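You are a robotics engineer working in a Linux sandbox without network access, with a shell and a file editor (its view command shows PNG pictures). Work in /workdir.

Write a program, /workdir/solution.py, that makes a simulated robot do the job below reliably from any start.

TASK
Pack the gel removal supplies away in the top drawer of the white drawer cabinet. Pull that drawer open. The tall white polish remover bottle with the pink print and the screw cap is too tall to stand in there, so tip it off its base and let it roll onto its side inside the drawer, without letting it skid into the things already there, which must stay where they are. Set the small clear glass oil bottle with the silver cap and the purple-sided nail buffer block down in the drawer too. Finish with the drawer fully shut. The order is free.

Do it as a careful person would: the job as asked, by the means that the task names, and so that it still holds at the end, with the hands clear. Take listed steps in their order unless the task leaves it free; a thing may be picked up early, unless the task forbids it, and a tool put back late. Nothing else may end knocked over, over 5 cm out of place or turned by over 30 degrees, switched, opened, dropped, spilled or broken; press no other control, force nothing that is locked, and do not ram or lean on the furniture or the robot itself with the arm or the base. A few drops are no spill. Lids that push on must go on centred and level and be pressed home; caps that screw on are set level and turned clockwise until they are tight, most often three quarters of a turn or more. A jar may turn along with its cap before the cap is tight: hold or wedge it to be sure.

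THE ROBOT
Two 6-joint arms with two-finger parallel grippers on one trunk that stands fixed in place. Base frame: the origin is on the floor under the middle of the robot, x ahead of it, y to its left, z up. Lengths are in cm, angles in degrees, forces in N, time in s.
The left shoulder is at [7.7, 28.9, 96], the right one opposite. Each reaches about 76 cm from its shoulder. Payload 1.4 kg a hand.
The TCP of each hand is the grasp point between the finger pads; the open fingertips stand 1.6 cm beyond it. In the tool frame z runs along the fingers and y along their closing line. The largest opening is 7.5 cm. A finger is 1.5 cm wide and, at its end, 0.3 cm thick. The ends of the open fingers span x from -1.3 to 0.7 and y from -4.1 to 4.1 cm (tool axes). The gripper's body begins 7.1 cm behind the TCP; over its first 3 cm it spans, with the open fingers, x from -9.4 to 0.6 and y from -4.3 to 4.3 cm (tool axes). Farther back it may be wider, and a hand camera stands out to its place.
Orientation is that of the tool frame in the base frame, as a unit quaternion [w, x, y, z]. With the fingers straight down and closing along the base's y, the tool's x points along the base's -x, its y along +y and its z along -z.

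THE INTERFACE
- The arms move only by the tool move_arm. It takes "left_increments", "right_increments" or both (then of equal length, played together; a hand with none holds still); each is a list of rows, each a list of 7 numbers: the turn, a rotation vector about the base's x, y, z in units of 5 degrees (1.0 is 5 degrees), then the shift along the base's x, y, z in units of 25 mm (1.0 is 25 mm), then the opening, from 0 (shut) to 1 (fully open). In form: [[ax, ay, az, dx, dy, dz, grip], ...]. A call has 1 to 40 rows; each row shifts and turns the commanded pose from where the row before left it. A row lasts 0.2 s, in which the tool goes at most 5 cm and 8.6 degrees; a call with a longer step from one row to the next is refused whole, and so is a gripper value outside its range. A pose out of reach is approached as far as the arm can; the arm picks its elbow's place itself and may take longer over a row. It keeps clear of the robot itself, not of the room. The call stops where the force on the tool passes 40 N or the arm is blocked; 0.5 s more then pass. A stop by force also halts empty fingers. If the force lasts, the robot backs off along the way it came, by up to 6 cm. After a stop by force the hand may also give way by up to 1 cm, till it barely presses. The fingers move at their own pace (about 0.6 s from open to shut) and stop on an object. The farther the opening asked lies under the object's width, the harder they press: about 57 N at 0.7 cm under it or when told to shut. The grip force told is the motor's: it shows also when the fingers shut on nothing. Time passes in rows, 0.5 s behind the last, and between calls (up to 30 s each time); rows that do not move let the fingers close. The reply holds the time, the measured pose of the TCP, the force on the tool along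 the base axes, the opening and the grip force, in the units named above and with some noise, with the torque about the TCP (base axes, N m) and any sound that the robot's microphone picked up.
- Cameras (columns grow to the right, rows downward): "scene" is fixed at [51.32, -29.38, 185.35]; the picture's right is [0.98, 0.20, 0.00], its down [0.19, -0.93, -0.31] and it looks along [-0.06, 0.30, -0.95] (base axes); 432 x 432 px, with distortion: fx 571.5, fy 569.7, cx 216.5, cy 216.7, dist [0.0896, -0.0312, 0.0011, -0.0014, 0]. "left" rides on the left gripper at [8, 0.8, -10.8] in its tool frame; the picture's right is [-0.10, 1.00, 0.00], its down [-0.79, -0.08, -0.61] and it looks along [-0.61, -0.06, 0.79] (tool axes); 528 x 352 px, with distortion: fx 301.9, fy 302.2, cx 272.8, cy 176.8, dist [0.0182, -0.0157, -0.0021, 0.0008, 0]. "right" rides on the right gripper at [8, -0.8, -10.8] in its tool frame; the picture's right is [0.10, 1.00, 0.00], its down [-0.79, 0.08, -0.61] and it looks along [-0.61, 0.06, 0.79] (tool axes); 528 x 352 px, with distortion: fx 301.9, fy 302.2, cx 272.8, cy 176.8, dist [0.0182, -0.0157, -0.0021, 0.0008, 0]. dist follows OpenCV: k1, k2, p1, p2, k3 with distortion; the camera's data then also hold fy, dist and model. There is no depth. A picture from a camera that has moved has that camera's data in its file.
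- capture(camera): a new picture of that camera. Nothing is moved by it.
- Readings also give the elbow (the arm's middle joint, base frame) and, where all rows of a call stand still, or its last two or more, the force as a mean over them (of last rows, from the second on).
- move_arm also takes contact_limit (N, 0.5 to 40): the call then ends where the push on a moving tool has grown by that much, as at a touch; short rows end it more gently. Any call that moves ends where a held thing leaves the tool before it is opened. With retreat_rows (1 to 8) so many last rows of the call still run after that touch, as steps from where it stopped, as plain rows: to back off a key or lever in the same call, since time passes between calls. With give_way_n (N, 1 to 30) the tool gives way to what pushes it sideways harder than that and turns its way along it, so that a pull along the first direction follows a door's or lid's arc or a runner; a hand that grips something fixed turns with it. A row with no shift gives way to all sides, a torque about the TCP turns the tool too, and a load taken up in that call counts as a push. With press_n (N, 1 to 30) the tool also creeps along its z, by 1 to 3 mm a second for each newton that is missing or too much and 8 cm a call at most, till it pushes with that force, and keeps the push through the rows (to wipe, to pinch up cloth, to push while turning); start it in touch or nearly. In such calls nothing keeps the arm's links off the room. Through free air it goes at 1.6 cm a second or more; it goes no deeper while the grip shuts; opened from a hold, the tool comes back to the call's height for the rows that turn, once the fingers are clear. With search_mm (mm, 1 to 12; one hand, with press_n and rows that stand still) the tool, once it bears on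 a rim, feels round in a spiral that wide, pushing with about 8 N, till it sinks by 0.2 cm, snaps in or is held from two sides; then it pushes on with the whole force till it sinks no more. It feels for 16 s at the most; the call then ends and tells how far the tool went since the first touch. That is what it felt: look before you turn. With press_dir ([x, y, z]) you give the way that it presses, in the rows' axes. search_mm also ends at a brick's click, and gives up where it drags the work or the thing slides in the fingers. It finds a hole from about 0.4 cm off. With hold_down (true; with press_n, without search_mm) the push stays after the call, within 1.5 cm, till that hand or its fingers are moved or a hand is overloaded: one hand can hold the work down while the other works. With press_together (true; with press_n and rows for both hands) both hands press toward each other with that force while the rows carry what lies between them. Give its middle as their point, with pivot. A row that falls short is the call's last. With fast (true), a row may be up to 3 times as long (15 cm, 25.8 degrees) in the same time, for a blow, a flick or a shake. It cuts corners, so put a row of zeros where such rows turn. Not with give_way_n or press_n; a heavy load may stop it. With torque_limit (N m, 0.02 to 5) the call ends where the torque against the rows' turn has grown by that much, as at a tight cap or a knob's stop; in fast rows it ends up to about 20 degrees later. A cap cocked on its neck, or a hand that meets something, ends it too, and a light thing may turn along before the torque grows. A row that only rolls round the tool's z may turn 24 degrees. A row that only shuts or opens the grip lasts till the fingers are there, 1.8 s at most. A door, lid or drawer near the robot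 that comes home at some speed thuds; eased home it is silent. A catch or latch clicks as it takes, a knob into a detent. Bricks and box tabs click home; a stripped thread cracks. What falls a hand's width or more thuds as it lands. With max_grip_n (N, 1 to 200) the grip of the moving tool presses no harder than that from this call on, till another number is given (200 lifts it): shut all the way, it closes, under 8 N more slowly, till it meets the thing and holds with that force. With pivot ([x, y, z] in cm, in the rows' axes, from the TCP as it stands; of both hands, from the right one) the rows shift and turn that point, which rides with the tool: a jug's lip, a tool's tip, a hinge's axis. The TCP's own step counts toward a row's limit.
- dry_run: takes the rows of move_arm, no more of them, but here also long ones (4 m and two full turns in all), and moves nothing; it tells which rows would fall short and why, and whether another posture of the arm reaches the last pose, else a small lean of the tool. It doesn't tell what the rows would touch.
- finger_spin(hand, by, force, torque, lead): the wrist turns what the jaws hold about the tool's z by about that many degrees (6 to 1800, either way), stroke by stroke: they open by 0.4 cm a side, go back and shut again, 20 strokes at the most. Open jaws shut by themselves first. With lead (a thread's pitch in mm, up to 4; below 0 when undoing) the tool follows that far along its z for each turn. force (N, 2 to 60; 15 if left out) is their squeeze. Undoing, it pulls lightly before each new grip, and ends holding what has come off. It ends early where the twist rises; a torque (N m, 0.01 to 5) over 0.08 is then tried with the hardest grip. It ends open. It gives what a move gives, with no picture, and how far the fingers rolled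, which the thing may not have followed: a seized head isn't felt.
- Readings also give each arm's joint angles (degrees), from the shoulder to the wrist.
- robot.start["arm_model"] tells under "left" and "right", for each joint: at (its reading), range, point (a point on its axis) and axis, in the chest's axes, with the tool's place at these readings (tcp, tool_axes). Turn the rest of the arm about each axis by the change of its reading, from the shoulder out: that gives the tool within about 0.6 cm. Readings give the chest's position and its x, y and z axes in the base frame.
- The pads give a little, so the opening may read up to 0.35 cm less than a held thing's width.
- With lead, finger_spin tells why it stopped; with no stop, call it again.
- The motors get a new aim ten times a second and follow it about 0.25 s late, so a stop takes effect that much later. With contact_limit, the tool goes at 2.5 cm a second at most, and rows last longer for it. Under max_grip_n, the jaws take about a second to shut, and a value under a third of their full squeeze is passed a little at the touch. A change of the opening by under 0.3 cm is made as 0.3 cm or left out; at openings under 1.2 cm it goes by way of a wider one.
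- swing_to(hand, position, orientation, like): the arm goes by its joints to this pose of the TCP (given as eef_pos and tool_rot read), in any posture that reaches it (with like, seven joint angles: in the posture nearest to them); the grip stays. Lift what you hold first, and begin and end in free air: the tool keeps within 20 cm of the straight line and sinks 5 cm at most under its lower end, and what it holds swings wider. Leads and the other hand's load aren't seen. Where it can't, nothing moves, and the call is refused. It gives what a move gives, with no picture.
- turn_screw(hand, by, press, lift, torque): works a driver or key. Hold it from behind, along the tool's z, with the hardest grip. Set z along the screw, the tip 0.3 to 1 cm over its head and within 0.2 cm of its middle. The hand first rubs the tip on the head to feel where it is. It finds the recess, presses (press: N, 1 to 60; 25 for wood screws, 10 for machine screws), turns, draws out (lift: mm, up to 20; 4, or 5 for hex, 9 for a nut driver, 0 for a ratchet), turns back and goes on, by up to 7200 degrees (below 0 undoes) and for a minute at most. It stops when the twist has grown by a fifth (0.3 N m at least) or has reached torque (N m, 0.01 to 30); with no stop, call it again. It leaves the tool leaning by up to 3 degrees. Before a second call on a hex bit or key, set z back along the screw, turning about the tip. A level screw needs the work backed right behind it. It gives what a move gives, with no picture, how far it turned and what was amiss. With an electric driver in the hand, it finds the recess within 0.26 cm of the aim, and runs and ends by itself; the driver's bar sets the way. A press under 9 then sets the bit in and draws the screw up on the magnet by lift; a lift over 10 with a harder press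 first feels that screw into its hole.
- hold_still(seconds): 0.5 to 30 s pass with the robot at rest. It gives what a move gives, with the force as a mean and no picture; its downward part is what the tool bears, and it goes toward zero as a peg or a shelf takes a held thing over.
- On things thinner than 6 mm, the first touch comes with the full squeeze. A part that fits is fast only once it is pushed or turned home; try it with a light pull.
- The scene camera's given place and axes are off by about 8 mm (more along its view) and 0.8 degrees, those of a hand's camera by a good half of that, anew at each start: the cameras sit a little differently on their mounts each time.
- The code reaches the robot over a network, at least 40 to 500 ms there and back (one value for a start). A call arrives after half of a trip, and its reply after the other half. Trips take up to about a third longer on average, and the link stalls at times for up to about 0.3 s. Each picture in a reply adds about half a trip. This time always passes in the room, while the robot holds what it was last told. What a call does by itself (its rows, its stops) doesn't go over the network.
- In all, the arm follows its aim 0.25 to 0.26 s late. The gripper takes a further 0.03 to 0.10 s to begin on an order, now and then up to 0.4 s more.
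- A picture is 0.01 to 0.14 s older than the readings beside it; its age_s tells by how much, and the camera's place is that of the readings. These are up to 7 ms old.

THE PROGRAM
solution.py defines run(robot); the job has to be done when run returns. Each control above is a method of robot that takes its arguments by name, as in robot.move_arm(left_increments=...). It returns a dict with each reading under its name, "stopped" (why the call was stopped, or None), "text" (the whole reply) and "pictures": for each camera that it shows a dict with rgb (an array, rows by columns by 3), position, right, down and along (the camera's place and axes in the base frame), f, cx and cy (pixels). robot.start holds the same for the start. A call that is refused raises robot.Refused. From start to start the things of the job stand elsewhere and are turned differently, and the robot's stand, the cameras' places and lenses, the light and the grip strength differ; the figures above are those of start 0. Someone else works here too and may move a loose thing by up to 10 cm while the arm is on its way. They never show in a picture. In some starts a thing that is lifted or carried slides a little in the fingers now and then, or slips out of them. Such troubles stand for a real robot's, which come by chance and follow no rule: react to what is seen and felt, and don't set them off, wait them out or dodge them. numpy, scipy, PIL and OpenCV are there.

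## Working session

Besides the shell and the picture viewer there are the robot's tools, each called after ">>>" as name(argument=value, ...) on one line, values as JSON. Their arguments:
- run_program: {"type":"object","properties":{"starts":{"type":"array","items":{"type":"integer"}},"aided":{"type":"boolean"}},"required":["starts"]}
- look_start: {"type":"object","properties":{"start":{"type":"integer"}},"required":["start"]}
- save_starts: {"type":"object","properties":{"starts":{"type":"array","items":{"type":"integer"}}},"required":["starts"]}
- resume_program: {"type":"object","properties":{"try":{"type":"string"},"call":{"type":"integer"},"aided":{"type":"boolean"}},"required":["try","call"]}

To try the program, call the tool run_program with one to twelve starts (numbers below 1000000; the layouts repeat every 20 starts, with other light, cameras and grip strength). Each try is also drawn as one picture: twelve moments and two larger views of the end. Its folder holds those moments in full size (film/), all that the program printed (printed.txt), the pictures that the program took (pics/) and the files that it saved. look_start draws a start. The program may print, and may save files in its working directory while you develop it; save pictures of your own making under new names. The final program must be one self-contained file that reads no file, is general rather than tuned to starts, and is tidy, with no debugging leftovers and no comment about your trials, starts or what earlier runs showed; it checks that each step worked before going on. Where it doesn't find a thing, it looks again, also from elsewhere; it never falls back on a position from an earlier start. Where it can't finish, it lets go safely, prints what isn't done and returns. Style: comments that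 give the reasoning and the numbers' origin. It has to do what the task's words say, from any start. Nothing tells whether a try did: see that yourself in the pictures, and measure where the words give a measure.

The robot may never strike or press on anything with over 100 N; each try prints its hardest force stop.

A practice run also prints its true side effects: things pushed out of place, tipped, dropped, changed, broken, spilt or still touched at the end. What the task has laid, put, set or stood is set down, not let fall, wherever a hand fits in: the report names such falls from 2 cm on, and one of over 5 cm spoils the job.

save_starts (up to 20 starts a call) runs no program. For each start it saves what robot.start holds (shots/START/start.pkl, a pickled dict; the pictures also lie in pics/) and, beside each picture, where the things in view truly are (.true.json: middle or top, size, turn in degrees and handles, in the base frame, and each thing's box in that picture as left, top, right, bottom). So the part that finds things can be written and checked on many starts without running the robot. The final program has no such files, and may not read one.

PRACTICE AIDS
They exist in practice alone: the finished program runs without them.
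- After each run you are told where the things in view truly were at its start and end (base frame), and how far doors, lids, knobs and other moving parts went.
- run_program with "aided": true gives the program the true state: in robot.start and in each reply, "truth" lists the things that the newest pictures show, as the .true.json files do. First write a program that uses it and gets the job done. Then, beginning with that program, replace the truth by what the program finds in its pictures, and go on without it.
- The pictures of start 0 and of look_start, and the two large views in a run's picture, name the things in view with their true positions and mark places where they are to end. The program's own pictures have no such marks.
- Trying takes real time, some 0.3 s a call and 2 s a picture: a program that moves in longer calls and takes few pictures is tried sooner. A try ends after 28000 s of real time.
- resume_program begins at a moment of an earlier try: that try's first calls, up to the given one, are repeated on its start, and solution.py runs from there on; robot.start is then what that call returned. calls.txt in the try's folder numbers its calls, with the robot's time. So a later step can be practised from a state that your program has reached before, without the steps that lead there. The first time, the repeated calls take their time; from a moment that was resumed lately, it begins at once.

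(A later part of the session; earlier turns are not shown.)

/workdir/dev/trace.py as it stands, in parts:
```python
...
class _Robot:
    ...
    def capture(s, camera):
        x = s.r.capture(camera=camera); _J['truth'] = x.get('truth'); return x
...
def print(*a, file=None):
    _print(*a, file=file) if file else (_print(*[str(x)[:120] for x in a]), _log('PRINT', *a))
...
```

```bash
cd /workdir && cat src/60_plans.py
```

```text
# --------------------------------------------------------------------------
# Choosing grips, places and paths.  Every plan has a cost; the cheapest is
# taken, and one that can't be carried out costs infinitely much.  Costs only
# rank plans: 1 is about the worth of 1 cm of clearance or 40 degrees of tilt.
# --------------------------------------------------------------------------

FINGERTIP = 1.6         # the fingertips stand this far beyond the TCP
STAND_OFF = 9.0         # a thing is looked at from this far back along the fingers
HANDLE_GAP = 3.6        # round the 1.2 cm bar; the far finger still fits between bar and drawer front
HANDLE_CLEAR = 3.5      # drawn back by this much, the fingertips are clear of the bar
RELAY = 2.0             # the cost of setting a thing down on the way
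FORK_GAP = 1.7          # well under the 2.8 cm of the remover's cap


def risk(clearance, wanted=3.0, least=0.7):
    """The cost of having little room.  The hand is placed to about 0.5 cm."""
    return np.where(clearance > least, np.maximum(wanted - clearance, 0) ** 2, np.inf)


def open_for(width, spare):
    return min(FULL_GAP, width + spare)


class Grips:
    """Candidate poses of the tool on a thing, with the width gripped and a cost for each."""

    def __init__(self, p, tilt, towards, width, cost):
        self.R = leaning(tilt, towards)
        self.p, self.width = np.broadcast_to(p, (len(tilt), 3)), np.broadcast_to(width, len(tilt))
        # The trailing camera looks 22 degrees flatter than the fingers, and a flat view tells the range badly.
        self.cost = cost + np.maximum(tilt - 35, 0) / 8


def grips_on(thing):
    """The fingers always close along a level line, on two opposite faces or round a bottle."""
    foot = thing.centre - UP * thing.height / 2
    if thing.name == REMOVER and not thing.lying:
        # On the straight wall, just under the shoulder; the cap then stays short of the palm.
        tilt, towards = grid(range(0, 61, 5), range(-180, 180, 15))
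        return Grips(foot + 8.0 * UP, tilt, towards, 4.8, (tilt / 50) ** 2)
    box = thing.box()
    if thing.name == OIL and not thing.lying:
        # On two faces of the glass, which leaves the cap alone.
        tilt, quarter = grid(range(-20, 51, 5), range(4))
        return Grips(foot + 3.0 * UP, tilt, box.yaw + 90 * quarter, 3.5, (tilt / 40) ** 2)
    if thing.lying:
        # A lying bottle is taken across, at the height on it that an upright one is taken at.
        axis = thing.axes[:, 2]
        tilt, half = grid(range(-50, 61, 5), range(2))
        along = (8.0 if thing.name == REMOVER else 3.0) - thing.size[2] / 2
        p = thing.centre + along * axis + 0.5 * UP
        return Grips(p, tilt, bearing(axis) + 180 * half, thing.size[0], (tilt / 60) ** 2)
    tilt, quarter = grid(range(-20, 46, 5), range(4))
    width = 2 * box.half[(quarter.astype(int) + 1) % 2]
    # The fingertips go down to the desk.  A leaning finger's lowest corner is its trailing one
    # (0.7 cm from the TCP) or its leading one (1.3 cm); the pads' middle is put over the buffer's.
    t = np.radians(tilt)
    lowest = FINGERTIP * np.cos(t) + np.maximum(0.7 * np.sin(t), -1.3 * np.sin(t))
    behind = 1.0 * np.sin(t) + 0.3 * np.cos(t)
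    p = foot + lowest[:, None] * UP - behind[:, None] * heading(box.yaw + 90 * quarter)
    return Grips(p, tilt, box.yaw + 90 * quarter, width, (tilt / 30) ** 2 + (width - 2.7) / 3)


def pick_costs(hand, thing, grips):
    """From the clearance at the grip, on the way in, and with the thing lifted."""
    gap = open_for(grips.width.max(), 3.5)
    free = np.full(len(grips.R), np.inf)
    for offset in (0.0, -0.5 * STAND_OFF * grips.R[:, :, 2], -STAND_OFF * grips.R[:, :, 2], 5.0 * UP):
        live = free > 0
        there = hand.quality((grips.p + offset)[live], grips.R[live], gap, without=[thing.name], graze=True)
        free[live] = np.minimum(free[live], there)
    # The two arms may differ by 2 or 3 cm on where a thing is, so some reach is kept in hand.
    outwards = unit((thing.centre - hand.arm.foot) * (1, 1, 0))
    lacking = sum(hand.margin(grips.p + far * outwards, grips.R) <= 0 for far in (1, 2, 3))
    return risk(free) + grips.cost + 0.6 * lacking


class Places:
    """Candidate poses of a thing that is set down with its middle over some spots, and a cost for each.

    A bottle may lean towards some bearings: on its base's edge, or at 90 degrees on its side.
    """

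    def __init__(self, name, spots, cost, lean=0.0, towards=range(-180, 180, 15)):
        index, way, spin = grid(np.flatnonzero(np.isfinite(cost)), towards, range(0, 360, 90) if lean else [0])
        self.name, self.cost, self.lean = name, cost[index.astype(int)], lean
        self.centre = spots[index.astype(int)] + UP * (np.abs(turn(1, lean)[2]) @ SIZE[name]) / 2
        self.axes = turn(2, way) @ turn(1, lean) @ turn(2, spin)

    def thing(self, i):
        return Thing(self.name, self.centre[i], self.axes[i])


def footroom(room, name, feet):
    """Free space round a thing that stands at these spots."""
    radius = SIZE[name][0] / 2 if name == REMOVER else np.hypot(*SIZE[name][:2]) / 2
    return np.min([b.distance(feet + 1.0 * UP) for b in room.obstacles(without=[name])], 0) - radius


def room_to_fall(room, feet):
    """Free space round the remover as it falls from these spots towards the cabinet.

    It turns about the far edge of its base, and its cap has to pass under the cabinet's upper rail.
    """
    radius, _, height = np.array(SIZE[REMOVER]) / [2, 2, 1]
    ahead = FRONT_U - room.to_room(feet)[..., 0] - radius
    rail = np.hypot(np.maximum(ahead, 0), GAP_TOP_Z - DRAWER_Z) - np.hypot(height, radius + 1.4)
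    lane = feet[..., None, :] + np.arange(-1, 16, 2.0)[:, None] * room.axes[:, 0] + 1.0 * UP
    others = room.contents + [t.box() for name, t in room.things.items() if name != REMOVER]
    return np.min([b.distance(lane).min(-1) - radius for b in others] + [rail + 0.5], 0)


def drawer_places(room, name, lean=0.0):
    """Spots on the free floor of the open drawer."""
    u, v = grid(np.arange(INSIDE_U - room.pull + 3, FRONT_U - 3, 1.5), np.arange(-10.5, 10.6, 1.5))
    feet = room.to_base(np.c_[u, v, np.full(len(u), DRAWER_Z)])
    free = footroom(room, name, feet)
    if name != REMOVER:
        return Places(name, feet, risk(free, 3.5, 1.2) / 2)
    # The bottle is to lie along the drawer, for so it can't roll when the drawer moves,
    # and to one side, which leaves room for the other things.
    cost = risk(np.minimum(free, room_to_fall(room, feet)), 3.5, 1.2) + np.abs(np.abs(v) - 7.0) / 4
    if lean:
        ahead = np.sin(np.radians(lean)) * SIZE[name][2] / 2
        return Places(name, feet + ahead * room.axes[:, 0], cost, lean, [room.yaw])
    return Places(name, feet, cost)


def desk_places(room, name, lean=0.0):
    """Spots on the bare part of the desk, best near its corner by the cabinet, which both arms reach."""
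    u, v = grid((4.5, 6.5, 9, 12, 16, 20, 24), (5, 6.5, 9, 12, 16, 20, 25, 30, 35))
    feet = room.to_base(np.c_[DESK_U + u, DESK_V + v, np.full(len(u), DESK_Z)])
    # A tall thing keeps farther from the edges than a flat one, which can't topple off.
    free = np.minimum(footroom(room, name, feet), np.minimum(u, v) - (1.0 if name == BUFFER else 2.7))
    if lean:
        free -= (SIZE[name][2] - SIZE[name][0]) / 2
    return Places(name, feet, risk(free, 4.0, 2.0) + (u + v) / 60, lean, range(-180, 180, 30))


def put_poses(hand, places, centre, axes, width):
    """Tool poses that put a thing, held as given in the tool's frame, at the places; and their costs."""
    R = places.axes @ axes.T
    p = places.centre - R @ centre
    # A bottle that leans or lies is let go between fingers that stand to its left and right.
    free = np.where((np.abs(R[:, 2, 1]) < 0.3) | (places.lean == 0), np.inf, 0.0)
    for rise in (0.0, 4.0, 9.0):
        live = free > 0
        there = hand.quality(p[live] + rise * UP, R[live], open_for(width, 2.0), without=[places.name], graze=True)
        free[live] = np.minimum(free[live], there)
    return p, R, risk(free) + places.cost


def in_tool(thing, p, R):
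    """A thing's middle and axes in the tool's frame.  The round remover's y is taken along the closing line."""
    axes = R.T @ thing.axes
    if thing.name == REMOVER:
        axes = axes @ turn(2, bearing(axes[1]) - 90)
    return R.T @ (thing.centre - p), axes


class Carry:
    """A plan to take a thing with one hand and one grip to one of some places."""

    def __init__(self, cost=np.inf, hand=None, p=None, R=None, width=None, places=None):
        self.cost, self.hand, self.p, self.R, self.width, self.places = cost, hand, p, R, width, places


def carries(hand, thing, places, known):
    """For each place, the cheapest way of this hand to bring the thing there: costs, and which of the grips.

    What a place costs depends only on how the thing sits in the fingers; known keeps that between calls.
    """
    grips = grips_on(thing)
    picks = pick_costs(hand, thing, grips)
    costs, chosen = np.full(len(places.cost), np.inf), np.zeros(len(places.cost), int)
    for i in np.flatnonzero(np.isfinite(picks)):
        centre, axes = in_tool(thing, grips.p[i], grips.R[i])
        kind = (hand.name, *np.round(axes[:, 2], 2), grips.width[i])
        if kind not in known:
            known[kind] = put_poses(hand, places, centre, axes, grips.width[i])[2]
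        better = picks[i] + known[kind] < costs
        costs[better], chosen[better] = picks[i] + known[kind][better], i
    return costs, chosen, grips


def plan_direct(hands, thing, places, known):
    """The cheapest single carry of a thing to one of the places."""
    best = Carry()
    for hand in hands:
        costs, chosen, grips = carries(hand, thing, places, known)
        if costs.size and costs.min() < best.cost:
            i = chosen[costs.argmin()]
            best = Carry(costs.min(), hand, grips.p[i], grips.R[i], grips.width[i], places)
    return best


def plan_carry(hands, thing, goals):
    """The next carry that brings a thing to one of the goals: directly, or by way of the desk.

    On the desk it can be handed to the other arm, taken with another grip, turned round or stood up.
    """
    known = {}
    best = plan_direct(hands, thing, goals, known)
    for hand, lean in itertools.product(hands, (0, 90) if thing.lying else (0,)):
        if best.cost < RELAY + 0.5:
            break
        stops = desk_places(hand.room, thing.name, lean)
        costs, chosen, grips = carries(hand, thing, stops, {})
        ways = bearing(stops.axes[:, :, 2 if lean else 0]).round() % (360 if lean else SYMMETRY[thing.name])
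        looks = np.c_[stops.centre, ways]
        for _ in range(150):
            if not costs.size or costs.min() + RELAY >= best.cost:
                break
            j = costs.argmin()
            alike = np.abs(looks - looks[j]).max(1) < 0.1
            total = costs[j] + RELAY + plan_direct(hands, stops.thing(j), goals, known).cost
            if total < best.cost:
                i, stop = chosen[j], copy.copy(stops)
                stop.cost = np.where(alike, 0.0, stops.cost + 5.0)
                best = Carry(total, hand, grips.p[i], grips.R[i], grips.width[i], stop)
            costs[alike] = np.inf
    return best


def preceded(p, R, offset):
    """Paths with one more pose before them, from which they are begun."""
    return np.concatenate([(p[:, 0] + offset)[:, None], p], 1), np.concatenate([R[:, :1], R], 1)


def plan_pull(hand):
    """How this hand can draw the drawer out: cost, and tool poses from short of the handle to open.

    One finger goes behind the bar and one before it.  The tool leans forward to
    reach the shut drawer and rises about the bar as it comes near the robot.
    """
    room = hand.room
    pull, first, last, roll, aside = grid(range(26, 38), range(25, 60, 5), (5, 12, 20, 30), (-90, 90), (-20, 0, 20))
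    out = room.pull + np.linspace(0, 1, 9) * (pull[:, None] - room.pull)
    tilt = first[:, None] + out / pull[:, None] * (last - first)[:, None]
    R = leaning(tilt, room.yaw, roll[:, None]) @ turn(1, aside[:, None])
    p = room.to_base([0, 0, HANDLE_Z]) - out[..., None] * room.axes[:, 0]
    p, R = preceded(p, R, -8.0 * R[:, 0, :, 2])
    free = hand.quality(p, R, HANDLE_GAP, without=["drawer"], graze=True).min(1)
    # The aim runs ahead of the dragging drawer, and the hand has to come off the bar.
    for beyond in (2.0 * room.axes[:, 0], HANDLE_CLEAR * R[:, -1, :, 2]):
        free = np.minimum(free, hand.quality(p[:, -1] - beyond, R[:, -1], HANDLE_GAP, without=["drawer"]))
    # The farther out, the more free floor; 37 cm stays well short of the runners' end.
    cost = risk(free, 1.8, 0.4) + (37 - pull) / 3
    cost += np.abs(aside) / 15 + np.abs(first - 35) / 20 + np.abs(last - 20) / 30
    i = cost.argmin()
    return cost[i], p[i], R[i]


def plan_tip(hand):
    """How this hand can push the standing remover over: cost, and tool poses from over it to past its balance.

    The fingers, a little open, are a fork for the cap: it can't slide off to the side, so the bottle
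    falls straight along the drawer.  It is past its balance when the cap has gone about 5 cm.
    The cap's near side rises as the bottle tips.  The fork rises faster, for its friction would
    otherwise hold that side down, and the base would slide on the smooth floor.
    """
    room = hand.room
    cap = room.things[REMOVER].centre + (SIZE[REMOVER][2] / 2 - 1.0) * UP
    tilt, = grid(range(10, 61, 5))
    R = leaning(tilt, room.yaw)
    # The fingers' slanted edges touch, 1 cm up from their ends.
    touch = cap - 1.1 * room.axes[:, 0] - R @ [-1.9, 0.0, 0.6]
    p = touch[:, None] + np.array([(-2.5, 0, -1.3), (-1.0, 0, -1.3), (2.5, 0, 0.4), (7.0, 0, 0.4)]) @ room.axes.T
    p, R = preceded(p, np.repeat(R[:, None], 4, 1), 6.0 * UP - 2.0 * room.axes[:, 0])
    R[:, 0] = leaning(np.minimum(tilt, 22), room.yaw)       # steep enough for the camera to see the bottle's base
    cost = risk(hand.quality(p, R, FORK_GAP, without=[REMOVER]).min(1)) + np.abs(tilt - 40) / 30
    i = cost.argmin()
    return cost[i], p[i], R[i]


def plan_push(hand):
    """How this hand can push the drawer in: cost, and tool poses from over its handle to its catch.

    The shut fingers press on the front, over the handle, where nothing can hook them on leaving.
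    """
    room = hand.room
    first, last, roll, aside = grid((15, 25, 35, 45), range(30, 71, 10), range(-90, 91, 30), (-6, 0, 6))
    u = FRONT_U - np.linspace(room.pull + 2.5, CATCH, 9)
    R = leaning(last[:, None] + (u - FRONT_U) / 38 * (last - first)[:, None], room.yaw, roll[:, None])
    tips = room.to_base(np.stack(np.broadcast_arrays(u, aside[:, None], HANDLE_Z + 3.0), -1))
    p, R = preceded(tips - R @ [-0.3, 0.0, FINGERTIP], R, 4.0 * UP)
    # The front is meant to be touched, so the arm is checked as if it stayed 2 cm short of it.
    free = hand.quality(p[:, 2:] - 2.0 * room.axes[:, 0], R[:, 2:], 0.0, without=["drawer"]).min(1)
    free = np.minimum(free, hand.quality(p[:, :2], R[:, :2], 0.0).min(1))
    # To press the drawer home, the soft arm has to aim some cm beyond it.
    beyond = p[:, -1, None] + (CATCH + np.arange(4.0))[:, None] * room.axes[:, 0]
    lacking = (hand.margin(beyond, R[:, -1, None]) <= 0).sum(1)
    cost = risk(free, 2.0, 0.4) + lacking ** 2 / 2 + np.abs(aside) / 20 + np.abs(last - 40) / 30
    i = cost.argmin()
    return cost[i], p[i], R[i]


def plan_view(hand, points, along, distance):
    """A pose from which the hand's camera sees points, as nearly along a direction as it can: cost and pose."""
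    target = np.mean(points, 0)
    tilt, towards, roll, reach, high = grid(range(-10, 61, 10), range(-180, 180, 15), (-60, -30, 0, 30, 60),
                                            distance * np.array([0.7, 0.85, 1.0, 1.2]), (6, 15))
    R = leaning(tilt, towards, roll)
    # The fingers fill the picture's lower part, so the target is put some degrees over the camera's axis.
    sight = apply(R @ turn(1, high), hand.camera.axes[:, 2])
    eye = target - reach[:, None] * sight
    p = eye - R @ hand.camera.eye
    cost = np.degrees(np.arccos(np.clip(sight @ unit(along), -1, 1))) / 10 + np.abs(reach / distance - 1) * 3
    seen = hand.camera.shows(hand.camera.project((points - p[:, None]) @ R))
    cost += np.abs(roll) / 90 + 8 * (1 - seen.mean(1)) + np.where(hand.margin(p, R) > 7, 0, np.inf)
    few = np.argsort(cost)[:600]
    line = eye[few, None] + np.linspace(0, 0.8, 9)[:, None] * (target - eye[few])[:, None]
    hidden = np.min([b.distance(line).min(1) for b in hand.room.supports() + hand.room.fixtures()], 0) < 2.0
    cost = cost[few] + risk(hand.quality(p[few], R[few], FULL_GAP), 4.0, 2.3) + np.where(hidden, np.inf, 0)
    i = few[cost.argmin()]
    return cost.min(), p[i], R[i]
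```

```bash
cd /workdir && cat dev/e10.py; cat dev/trace.py | head -120; cat b.sh
```

```text
def run(robot):
    r = robot.start
    print(r['time_s'], r['left_eef_pos'], r['left_tool_rot'], r['left_finger_gap'], r['left_grasp_force'])
    x = robot.capture(camera='left')
    print([(t['name'], t['centre'], t['tilt']) for t in x['truth'] if 'polish' in t['name']])
    x = robot.capture(camera='scene')
    print([(t['name'], t['centre'], t['tilt']) for t in x['truth'] if 'polish' in t['name']])
    for i in range(3):
        r = robot.hold_still(seconds=2)
        print(r['time_s'], r['left_eef_pos'], r['left_finger_gap'], r['left_grasp_force'], r['stopped'])
    x = robot.capture(camera='left')
    print([(t['name'], t['centre'], t['tilt']) for t in x['truth'] if 'polish' in t['name']])


# ---- development tracing (not part of the final program)
import pickle, time
np.set_printoptions(precision=2, suppress=True, linewidth=200)
_J = {}
def _log(*a):
    with open('log.txt', 'a') as f: print('%.0f' % _J['job'].hand.readings['time_s'] if _J else '', *a, file=f)
def _rr(p): return _J['job'].room.to_room(p)
def _wrap(cls, name, before=None, after=None):
    f = getattr(cls, name) if cls else globals()[name]
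    def g(*a, **k):
        if before: before(*a, **k)
        t0 = time.process_time(); r = f(*a, **k)
        if after: after(r, time.process_time() - t0, *a, **k)
        return r
    if cls: setattr(cls, name, g)
    else: globals()[name] = g
def _looked(v, dt, h):
    _J['n'] = _J.get('n', -1) + 1; j = _J['job']
    pickle.dump(dict(view=vars(v), room=j.room and (j.room.origin, j.room.yaw, j.room.pull), hand=h.name, pose=h.pose(), step=_J.get('step'), truth=_J.get('truth')), open('look_%02d.pkl' % _J['n'], 'wb'))
    _log('look', _J['n'], h.name, 'at', _rr(h.pose()[0]) if j.room else '', 'z', h.pose()[1][:, 2])
_wrap(Job, '__init__', after=lambda r, dt, s, robot: (_J.update(job=s), _log('mounts', [h.mount for h in s.hands])))
_wrap(Hand, 'look', after=_looked)
class _Robot:
    def __init__(s, r): s.r = r; s.start = r.start; s.Refused = r.Refused; s.move_arm = r.move_arm
    def capture(s, camera):
        x = s.r.capture(camera=camera); _J['truth'] = x.get('truth'); return x
_run = run
def run(robot): _run(_Robot(robot))
def _err(t):
    n = {REMOVER: 'polish remover bottle', OIL: 'cuticle oil bottle', BUFFER: 'nail buffer'}[t.name]
    x = next((x for x in _J.get('truth') or [] if x['name'] == n and (t.name != BUFFER or abs(x['size'][1] - 2.7) < .01)), None)
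    return ('err', t.centre - x['centre'] - (x['tilt'] < 45) * UP * (SIZE[t.name][2] - x['size'][2]) / 2, 'tilt', x['tilt']) if x else ()
def _errh(s):
    x = next((x for x in _J.get('truth') or [] if x['name'] == 'top drawer'), None)
    return ('true handle', _rr(x['handles'][0]), x['now']) if x else ()
_wrap(Job, 'attempt', lambda s, about, step: (_J.update(step=about), _log('==', about)), lambda r, dt, s, about, step: _log('== done' if r else '== FAILED', about, 'cpu %.0f' % dt, 'pull %.1f' % s.room.pull if s.room else '', {n[:3]: (_rr(t.centre), t.lying) for n, t in s.room.things.items()} if s.room else ''))
_wrap(Job, 'next_step', after=lambda r, dt, s: _log('planned in %.1f' % dt))
_wrap(Job, 'plan_for', after=lambda c, dt, s, name: _log('plan', name, 'cost %.1f' % c.cost, c.hand and (c.hand.name, c.R[:, 2], c.width, 'lean', c.places.lean, 'z', round(c.places.centre[0][2]))))
_wrap(Seen, '__init__', after=lambda r, dt, s, *a, **k: _log('  seen %.2f' % s.score, s.shift, to_rotvec(s.turn), 'pull %.1f' % s.pull, *_errh(s)))
_wrap(None, 'find_room', after=lambda r, dt, s: _log('  room %.2f' % r[1], r[0] and (r[0].origin, r[0].yaw)))
_wrap(None, 'find_thing', after=lambda r, dt, s, name, feet: r[0] and r[1] > SURE[name] - .12 and _log('  ', name[:3], '%.2f' % r[1], 'ok' if r[1] > SURE[name] else 'no', _rr(r[0].centre), 'h', r[0].height, 'yaw %.0f' % bearing(r[0].axes[:, 2 if r[0].lying else 0]), 'sight %.2f' % share_in_sight(s.view, r[0]), *_err(r[0])))
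_wrap(None, 'find_contents', after=lambda r, dt, v, room: _log('  contents', [(_rr(b.centre)[:2], 2 * b.half[:2]) for b in r[0]]))
_wrap(Hand, 'fingers', after=lambda r, dt, h, *a: _log('fingers', h.name, a, '->', r, 'at', _rr(h.pose()[0]), 'slack', h.slack[:3]))
_wrap(Hand, 'touch_down', after=lambda r, dt, h, p, R: _log('touched', h.pose()[0] - p, 'F', h.read('contact_force')))
_wrap(Hand, 'send', after=lambda r, dt, h, *a, **k: (r or 'heard' in h.readings['text']) and _log('  SEND', h.name, r, [l[:160] for l in h.readings['text'].split('\n') if not l.startswith(('left_', 'right_', 'chest', 'time_s', 'left joints', 'right joints'))], 'at', _rr(h.pose()[0])))
_wrap(Job, 'let_go', before=lambda s: _J.update(put=s.hand.held(), puth=s.hand.name))
def _puterr(v, dt, h):
    t = _J.pop('put', None)
    if t: _log('  PUT', t.name[:3], _J['puth'], 'meant', _rr(t.centre), 'in' if _J['job'].room.in_drawer(t.centre) else 'desk', *[x @ _J['job'].room.axes if isinstance(x, np.ndarray) else x for x in _err(t)])
_wrap(Hand, 'look', after=_puterr)
_print = print
def print(*a, file=None):
    _print(*a, file=file) if file else (_print(*[str(x)[:120] for x in a]), _log('PRINT', *a))
def _crept(r, dt, h, way, done): _log('crept', r, _J.pop('steps', None))
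_wrap(Hand, 'creep', before=lambda *a: _J.update(steps=[]), after=_crept)
def _step(r, dt, h, *a, **k):
    if 'steps' in _J: _J['steps'].append('%.1f/%.0f/%s%s' % (_rr(h.pose()[0])[0], np.linalg.norm(h.read('contact_force')), next((x['now'] for x in h.readings.get('truth') or [] if x['name'] == 'top drawer'), '?'), '!' * ('click' in h.readings['text'])))
_wrap(Hand, 'send', after=_step)
cd /workdir; cat src/[1-7]*.py "$@" > solution.py; python -m pyflakes solution.py 2>/dev/null; python -c "import solution"
```

View /workdir/runs/039_start108/film.png

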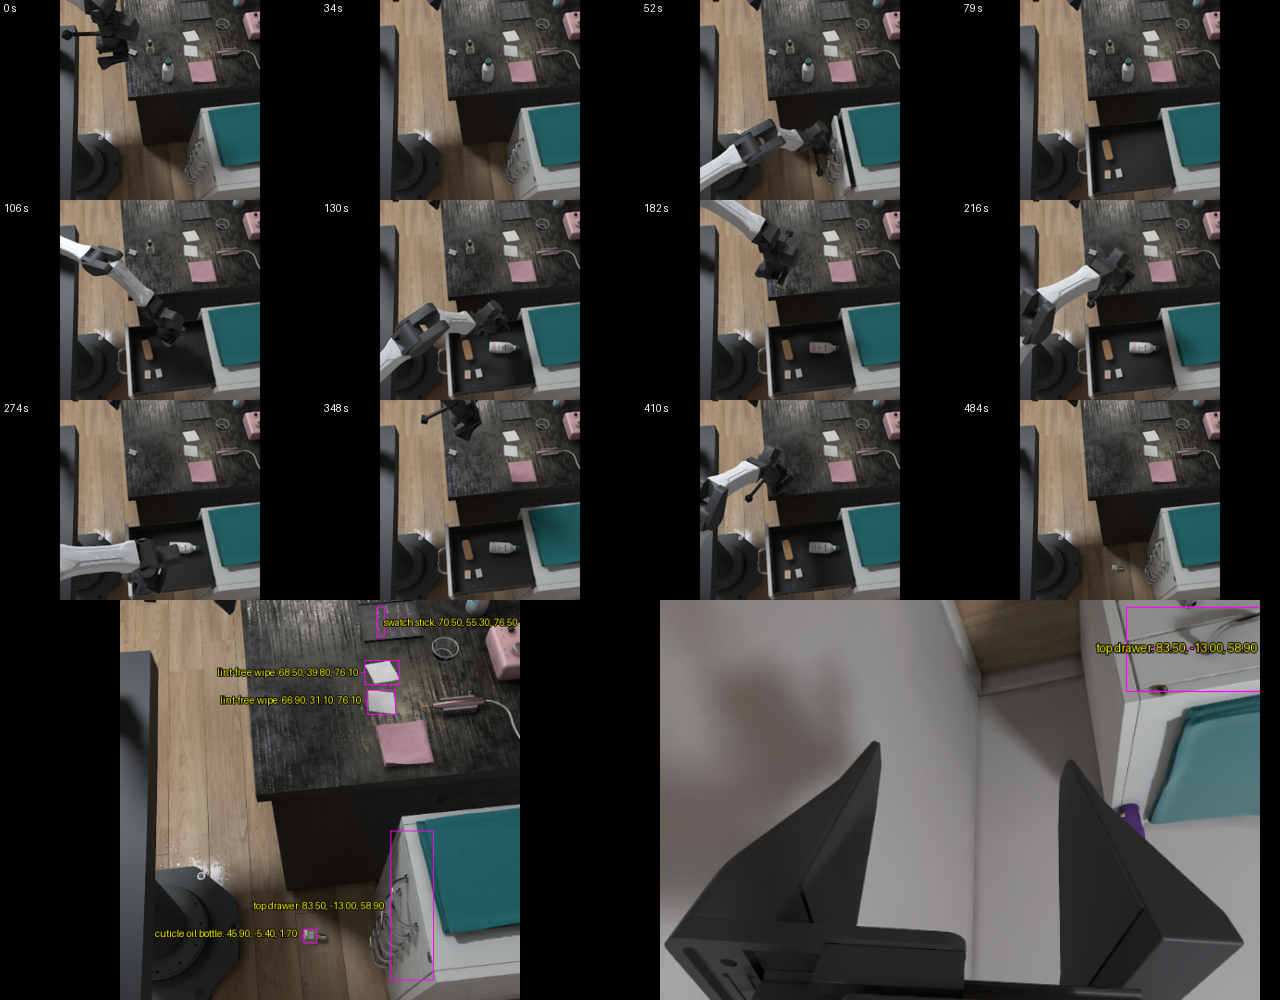

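```bash
cd /workdir && cat > dev/e11.py <<'EOF'


def run(robot):
    r = robot.start
    def show(r, tag):
        x = robot.capture(camera='right')
        print(tag, r['time_s'], r['right_eef_pos'], r['right_finger_gap'], r['right_grasp_force'], r.get('stopped'),
              [(t['centre'], t['tilt'], t.get('turn')) for t in x['truth'] if 'cuticle' in t['name']])
    print(r['right_tool_rot'])
    show(r, 'start')
    for i in range(2):
        show(robot.move_arm(right_increments=[[0, 0, 0, 0, 0, .25, 0]] * 4), 'up')
    for i in range(2):
        show(robot.hold_still(seconds=3), 'still')
    for i in range(4):
        show(robot.move_arm(right_increments=[[0, 0, 0, .3, 0, 0.1, 0]] * 4), 'fwd')
EOF
sh b.sh dev/e11.py
```

```text
(no output)
```

>>> resume_program(try="runs/039_start108", call=78, aided=true)

```text
start 108: the program ran to its end; ended at 226 s after 17 calls; force stops 0; side effects: none; picture: runs/040_start108/film.png
truly, at the start (base frame, cm): top drawer middle [83.5, -13.0, 58.9], slid to 0.0 (shut 0.0, open 41.5); polish remover bottle middle [54.1, 17.7, 82.6], turned 171.0 degrees; cuticle oil bottle middle [48.0, 33.4, 78.6], turned -90.0 degrees; nail buffer middle [39.9, 32.6, 76.6], turned 151.0 degrees; lid middle [54.1, 17.7, 88.7], turned 171.0 degrees; oil brush cap middle [48.0, 33.4, 80.2], turned -90.0 degrees
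truly, at the end (base frame, cm): top drawer middle [48.3, -13.0, 58.9], slid to 35.11 (shut 0.0, open 41.5); polish remover bottle middle [58.6, -9.9, 58.9], turned -99.0 degrees; top drawer inside top [57.0, -13.0, 56.6], turned -90.0 degrees; cuticle oil bottle middle [43.4, 17.7, 78.6], turned 168.0 degrees; nail buffer middle [39.9, 32.6, 76.6], turned 151.0 degrees; oil brush cap middle [43.4, 17.7, 80.2], turned 168.0 degrees; desk towel middle [69.9, 19.1, 76.3], its own corners [[64.6, 24.6, 76.1], [64.4, 24.1, 76.3], [64.6, 24.0, 76.5], [65.0, 24.4, 76.6]], 28% lying open; lint-free wipe middle [66.9, 31.1, 76.1], its own corners [[64.3, 34.9, 76.1], [63.6, 28.9, 76.2], [69.5, 27.4, 76.1], [70.1, 33.4, 76.2]], 100% lying open; sanding bit middle [76.3, 27.5, 77.6], turned to 0.0 degrees (shut 0.0, open 360.0); lint-free wipe middle [68.5, 39.8, 76.1], its own corners [[64.7, 42.4, 76.1], [66.2, 36.5, 76.1], [72.2, 37.1, 76.1], [70.8, 43.0, 76.1]], 100% lying open; nail brush middle [42.0, -9.0, 58.2], turned -82.0 degrees; handpiece rest middle [84.0, 27.5, 76.9], turned -90.0 degrees; nail drill handpiece middle [83.9, 27.5, 77.6], turned -90.0 degrees; lid middle [64.6, -10.8, 58.9], turned -99.0 degrees; swatch stick middle [70.5, 55.3, 76.5], turned 86.0 degrees
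truly, parts that move: top drawer slides from 0 (shut) to 415 (open) mm: 0 at the start, 0 to 351.2 on the way, 351.1 at the end; second drawer slides from 0 (shut) to 415 (open) mm: 0 at the start, 0 to 0 on the way, 0 at the end; third drawer slides from 0 (shut) to 415 (open) mm: 0 at the start, 0 to 0 on the way, 0 at the end; fourth drawer slides from 0 (shut) to 415 (open) mm: 0 at the start, 0 to 0 on the way, 0 at the end; sanding bit turns from 0 (shut) to 360 (open) degrees: 0 at the start, 0 to 0 on the way, 0 at the end
[0.236, -0.473, 0.834, 0.157]
start 210.2 [43.03, 14.98, 78.52] 3.48 12.5 None [([42.8, 15.6, 78.6], 0, None)]
up 211.8 [42.46, 14.27, 78.83] 3.48 12.6 None [([42.2, 14.9, 78.8], 3, None)]
up 213.3 [42.59, 14.38, 81.49] 3.48 12.2 None [([42.3, 15.0, 81.4], 3, None)]
still 217.0 [42.61, 14.4, 81.52] 3.48 12.7 None [([42.3, 15.1, 81.5], 3, None)]
still 220.8 [42.59, 14.43, 81.57] 3.48 12.3 None [([42.3, 15.1, 81.5], 3, None)]
fwd 222.7 [45.77, 15.23, 84.64] 2.05 0.5 stopped in row 4 (right hand): the held thing left the tool; the commanded pose is now the measured one [([44.3, 17.5, 79.0], 18, None)]
fwd 224.0 [47.49, 15.44, 86.27] 0.0 0.0 None [([43.4, 17.7, 78.6], 0, None)]
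fwd 225.0 [47.55, 15.34, 85.92] 0.0 0.1 None [([43.4, 17.7, 78.6], 0, None)]
fwd 225.9 [47.5, 15.18, 85.69] 0.0 0.0 None [([43.4, 17.7, 78.6], 0, None)]
```

```bash
cd /workdir && sed -i "s/    show(r, 'start')/    show(robot.move_arm(right_increments=[[0]*7]*3, max_grip_n=40), 'start')/" dev/e11.py && sh b.sh dev/e11.py
```

```text
(no output)
```

>>> resume_program(try="runs/039_start108", call=78, aided=true)

```text
start 108: the program ran to its end; ended at 227 s after 18 calls; force stops 0; side effects: oil bottle is still touched; picture: runs/041_start108/film.png
truly, at the start (base frame, cm): top drawer middle [83.5, -13.0, 58.9], slid to 0.0 (shut 0.0, open 41.5); polish remover bottle middle [54.1, 17.7, 82.6], turned 171.0 degrees; cuticle oil bottle middle [48.0, 33.4, 78.6], turned -90.0 degrees; nail buffer middle [39.9, 32.6, 76.6], turned 151.0 degrees; lid middle [54.1, 17.7, 88.7], turned 171.0 degrees; oil brush cap middle [48.0, 33.4, 80.2], turned -90.0 degrees
truly, at the end (base frame, cm): top drawer middle [48.3, -13.0, 58.9], slid to 35.11 (shut 0.0, open 41.5); polish remover bottle middle [58.6, -9.9, 58.9], turned -99.0 degrees; top drawer inside top [57.0, -13.0, 56.6], turned -90.0 degrees; cuticle oil bottle middle [46.6, 15.2, 83.5], turned 150.0 degrees; nail buffer middle [39.9, 32.6, 76.6], turned 151.0 degrees; oil brush cap middle [46.6, 15.3, 85.2], turned 150.0 degrees; desk towel middle [69.9, 19.1, 76.3], its own corners [[64.6, 24.6, 76.1], [64.4, 24.1, 76.3], [64.6, 24.0, 76.5], [65.0, 24.4, 76.6]], 28% lying open; lint-free wipe middle [66.9, 31.1, 76.1], its own corners [[64.3, 34.9, 76.1], [63.6, 28.9, 76.2], [69.5, 27.4, 76.1], [70.1, 33.4, 76.2]], 100% lying open; sanding bit middle [76.3, 27.5, 77.6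], turned to 0.0 degrees (shut 0.0, open 360.0); lint-free wipe middle [68.5, 39.8, 76.1], its own corners [[64.7, 42.4, 76.1], [66.2, 36.5, 76.1], [72.2, 37.1, 76.1], [70.8, 43.0, 76.1]], 100% lying open; nail brush middle [42.0, -9.0, 58.2], turned -82.0 degrees; handpiece rest middle [84.0, 27.5, 76.9], turned -90.0 degrees; lid middle [64.6, -10.8, 58.9], turned -99.0 degrees; nail drill handpiece middle [83.9, 27.5, 77.6], turned -90.0 degrees; nail buffer middle [46.0, -19.5, 57.2], turned -85.0 degrees; nail buffer middle [41.0, -19.5, 57.2], turned -96.0 degrees
truly, parts that move: top drawer slides from 0 (shut) to 415 (open) mm: 0 at the start, 0 to 351.1 on the way, 351.1 at the end; sanding bit turns from 0 (shut) to 360 (open) degrees: 0 at the start, 0 to 0 on the way, 0 at the end
[0.236, -0.473, 0.834, 0.157]
start 211.4 [43.01, 14.98, 78.51] 3.46 35.5 None [([42.8, 15.6, 78.6], 0, None)]
up 212.9 [42.46, 14.28, 78.89] 3.46 35.0 None [([42.2, 14.9, 78.8], 3, None)]
up 214.5 [42.59, 14.39, 81.25] 3.46 35.6 None [([42.3, 15.0, 81.2], 3, None)]
still 218.3 [42.6, 14.41, 81.3] 3.46 35.6 None [([42.3, 15.0, 81.2], 3, None)]
still 222.0 [42.61, 14.4, 81.32] 3.46 35.1 None [([42.3, 15.1, 81.3], 3, None)]
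fwd 223.6 [45.61, 14.86, 83.99] 3.46 35.2 None [([45.1, 15.7, 84.1], 1, None)]
fwd 224.9 [46.9, 14.48, 83.82] 3.46 35.4 None [([47.3, 16.3, 86.0], 1, None)]
fwd 225.8 [46.98, 14.48, 83.71] 3.46 35.2 None [([46.5, 15.3, 83.7], 2, None)]
fwd 227.0 [47.11, 14.4, 83.53] 3.46 35.2 None [([46.6, 15.2, 83.5], 2, None)]
```

```bash
cd /workdir && sed -i "s/max_grip_n=40/max_grip_n=15/" dev/e11.py && sh b.sh dev/e11.py
```

```text
(no output)
```

>>> resume_program(try="runs/039_start108", call=78, aided=true)

```text
start 108: the program ran to its end; ended at 227 s after 18 calls; force stops 0; side effects: oil bottle is still touched; picture: runs/042_start108/film.png
truly, at the start (base frame, cm): top drawer middle [83.5, -13.0, 58.9], slid to 0.0 (shut 0.0, open 41.5); polish remover bottle middle [54.1, 17.7, 82.6], turned 171.0 degrees; cuticle oil bottle middle [48.0, 33.4, 78.6], turned -90.0 degrees; nail buffer middle [39.9, 32.6, 76.6], turned 151.0 degrees; lid middle [54.1, 17.7, 88.7], turned 171.0 degrees; oil brush cap middle [48.0, 33.4, 80.2], turned -90.0 degrees
truly, at the end (base frame, cm): top drawer middle [48.3, -13.0, 58.9], slid to 35.11 (shut 0.0, open 41.5); polish remover bottle middle [58.6, -9.9, 58.9], turned -99.0 degrees; top drawer inside top [57.0, -13.0, 56.6], turned -90.0 degrees; cuticle oil bottle middle [46.5, 15.1, 83.2], turned 150.0 degrees; nail buffer middle [39.9, 32.6, 76.6], turned 151.0 degrees; oil brush cap middle [46.6, 15.2, 84.9], turned 150.0 degrees; desk towel middle [69.9, 19.1, 76.3], its own corners [[64.6, 24.6, 76.1], [64.4, 24.1, 76.3], [64.6, 24.0, 76.5], [65.0, 24.4, 76.6]], 28% lying open; lint-free wipe middle [66.9, 31.1, 76.1], its own corners [[64.3, 34.9, 76.1], [63.6, 28.9, 76.2],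 [69.5, 27.4, 76.1], [70.1, 33.4, 76.2]], 100% lying open; sanding bit middle [76.3, 27.5, 77.6], turned to 0.0 degrees (shut 0.0, open 360.0); lint-free wipe middle [68.5, 39.8, 76.1], its own corners [[64.7, 42.4, 76.1], [66.2, 36.5, 76.1], [72.2, 37.1, 76.1], [70.8, 43.0, 76.1]], 100% lying open; nail brush middle [42.0, -9.0, 58.2], turned -82.0 degrees; handpiece rest middle [84.0, 27.5, 76.9], turned -90.0 degrees; lid middle [64.6, -10.8, 58.9], turned -99.0 degrees; nail drill handpiece middle [83.9, 27.5, 77.6], turned -90.0 degrees; nail buffer middle [46.0, -19.5, 57.2], turned -85.0 degrees; nail buffer middle [41.0, -19.5, 57.2], turned -96.0 degrees
truly, parts that move: top drawer slides from 0 (shut) to 415 (open) mm: 0 at the start, 0 to 351.1 on the way, 351.1 at the end; sanding bit turns from 0 (shut) to 360 (open) degrees: 0 at the start, 0 to 0 on the way, 0 at the end
[0.236, -0.473, 0.834, 0.157]
start 211.4 [43.03, 14.98, 78.52] 3.48 12.2 None [([42.8, 15.6, 78.6], 0, None)]
up 212.9 [42.44, 14.25, 78.85] 3.48 12.5 None [([42.2, 14.9, 78.8], 3, None)]
up 214.5 [42.57, 14.38, 81.22] 3.48 12.4 None [([42.3, 15.0, 81.1], 3, None)]
still 218.3 [42.58, 14.41, 81.24] 3.48 12.4 None [([42.3, 15.0, 81.2], 2, None)]
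still 222.0 [42.59, 14.43, 81.31] 3.48 11.6 None [([42.3, 15.1, 81.3], 2, None)]
fwd 223.6 [45.58, 14.87, 83.98] 3.48 12.3 None [([45.1, 15.7, 84.1], 1, None)]
fwd 224.9 [46.76, 14.37, 83.37] 3.48 12.0 None [([47.3, 16.3, 85.7], 1, None)]
fwd 225.8 [47.02, 14.48, 83.25] 3.48 12.1 None [([46.4, 15.2, 83.2], 2, None)]
fwd 226.8 [47.13, 14.37, 83.27] 3.48 12.4 None [([46.5, 15.1, 83.2], 2, None)]
```

```bash
cd /workdir; for s in 101 110 102 100 104; do echo "## $s"; awk '/== shutting/{f=1} f' runs/039_start$s/log.txt | cut -c1-330 | sed 's/{.*//' | head -9; done; echo; awk '/== shutting/{f=1} f' runs/038_start78/log.txt | cut -c1-330 | sed 's/{.*//' | head -9
```

```text
## 101
432 == shutting
449 fingers right (0, 30.0) -> 1.15 at [-36.52   1.39  60.81] slack [ 0.05 -0.17  0.2 ]
462   SEND right None ['heard: click'] at [ 0.08  0.3  61.28]
462 crept True ['-4.2/9/4.42', '-3.4/13/3.58', '-2.6/13/2.83', '-2.0/11/2.16', '-1.0/9/1.24', '0.1/9/0.11!']
465 fingers right (3.6,) -> 3.6 at [ 0.11  0.49 61.35] slack [ 0.05 -0.17  0.2 ]
473 look 26 right at [-15.01  -1.77  71.86] z [ 0.34  0.   -0.94]
473   seen 0.48 [ 0.45 -0.67  0.26] [0.03 0.12 1.41] pull -0.1 true handle [ 0.06 -0.68 60.7 ] 0.1
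473 == done shutting cpu 3 pull 0.0 
473 == parking
## 110
397 == shutting
413 fingers right (0, 30.0) -> 1.14 at [-36.55   0.19  60.88] slack [-0.16  0.01  0.25]
424   SEND right None ['heard: click'] at [ 0.04  0.16 61.02]
424 crept True ['-4.0/4/4.23', '-3.3/9/3.51', '-2.6/12/2.72', '-1.7/9/1.89', '0.0/1/0.05!']
428 fingers right (3.6,) -> 3.63 at [ 0.07  0.11 61.  ] slack [-0.16  0.01  0.25]
436 look 24 right at [-14.65  -1.67  71.72] z [ 0.34  0.   -0.94]
436   seen 0.49 [ 0.12 -0.96  0.08] [ 0.07 -0.05  0.55] pull -0.0 true handle [-0.04 -1.19 60.7 ] 0.05
436 == done shutting cpu 3 pull 0.0 
436 == parking
## 102
318 == shutting
334 fingers right (0, 30.0) -> 1.12 at [-36.88   0.41  60.7 ] slack [-0.09 -0.18  0.1 ]
348   SEND right None ['heard: click'] at [ 0.36  0.41 60.69]
348 crept True ['-4.7/11/5.04', '-3.7/11/4.08', '-3.1/13/3.41', '-2.3/17/2.7', '-1.8/13/2.19', '-1.0/8/1.36', '0.4/14/0.03!']
352 fingers right (3.6,) -> 3.58 at [ 0.37  0.52 60.72] slack [-0.09 -0.18  0.1 ]
360 look 17 right at [-14.4   -1.9   70.96] z [ 0.33 -0.   -0.94]
360   seen 0.47 [ 0.14 -0.05 -0.  ] [ 0.1  -0.03  0.34] pull -0.1 true handle [ 0.17 -0.02 60.7 ] 0.02
360 == done shutting cpu 3 pull 0.0 
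360 == parking
## 100
286 == shutting
300 fingers right (0, 30.0) -> 1.22 at [-36.66   0.08  60.85] slack [ 0.02 -0.16  0.08]
312   SEND right None ['heard: click'] at [ 0.18  0.03 61.  ]
312 crept True ['-4.4/10/4.64', '-3.7/16/3.91', '-3.1/11/3.29', '-2.3/10/2.52', '-1.4/7/1.6', '0.2/11/0.0!']
315 fingers right (3.6,) -> 3.65 at [ 0.24 -0.02 61.06] slack [ 0.02 -0.16  0.08]
323 look 17 right at [-14.87  -2.26  71.9 ] z [ 0.33 -0.01 -0.94]
323   seen 0.47 [ 0.19 -0.49  0.07] [ 0.02  0.04 -0.44] pull -0.1 true handle [ 0.12 -0.3  60.7 ] 0.0
323 == done shutting cpu 2 pull 0.0 
323 == parking
## 104
382 == shutting
395 fingers right (0, 30.0) -> 1.12 at [-36.92  -0.26  60.51] slack [-0.03 -0.07 -0.  ]
410   SEND right None ['heard: click'] at [ 0.45 -0.   60.35]
410 crept True ['-4.9/15/5.27', '-4.2/12/4.56', '-3.4/11/3.8', '-2.5/17/2.91', '-2.0/11/2.4', '-1.1/10/1.56', '0.0/10/0.39', '0.4/11/-0.0!']
413 fingers right (3.6,) -> 3.57 at [ 0.41  0.06 60.39] slack [-0.03 -0.07 -0.  ]
421 look 22 right at [-15.19  -2.23  71.61] z [ 0.33 -0.01 -0.94]
421   seen 0.48 [-0.19 -0.29 -0.17] [ 0.26 -0.18  0.36] pull -0.1 true handle [-0.18 -0.21 60.7 ] 0.0
421 == done shutting cpu 3 pull 0.0 
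421 == parking

359 == shutting
373 fingers right (0, 30.0) -> 1.14 at [-36.1    0.57  60.74] slack [ 0.06 -0.01  0.05]
386   SEND right None ['heard: click'] at [ 0.31  0.19 60.38]
386 crept True ['-4.5/9/4.87', '-3.7/12/4.03', '-3.0/14/3.32', '-2.3/14/2.63', '-1.6/15/2.01', '-0.9/9/1.24', '0.3/6/0.09!']
389 fingers right (3.6,) -> 3.59 at [ 0.3   0.32 60.43] slack [ 0.06 -0.01  0.05]
397 look 21 right at [-15.19  -2.36  72.47] z [ 0.33 -0.   -0.94]
397   seen 0.49 [0.34 0.19 0.  ] [-0.02 -0.17 -0.37] pull 0.1 true handle [ 0.29 -0.11 60.7 ] 0.09
397 == done shutting cpu 2 pull 0.0 
397 == parking
```

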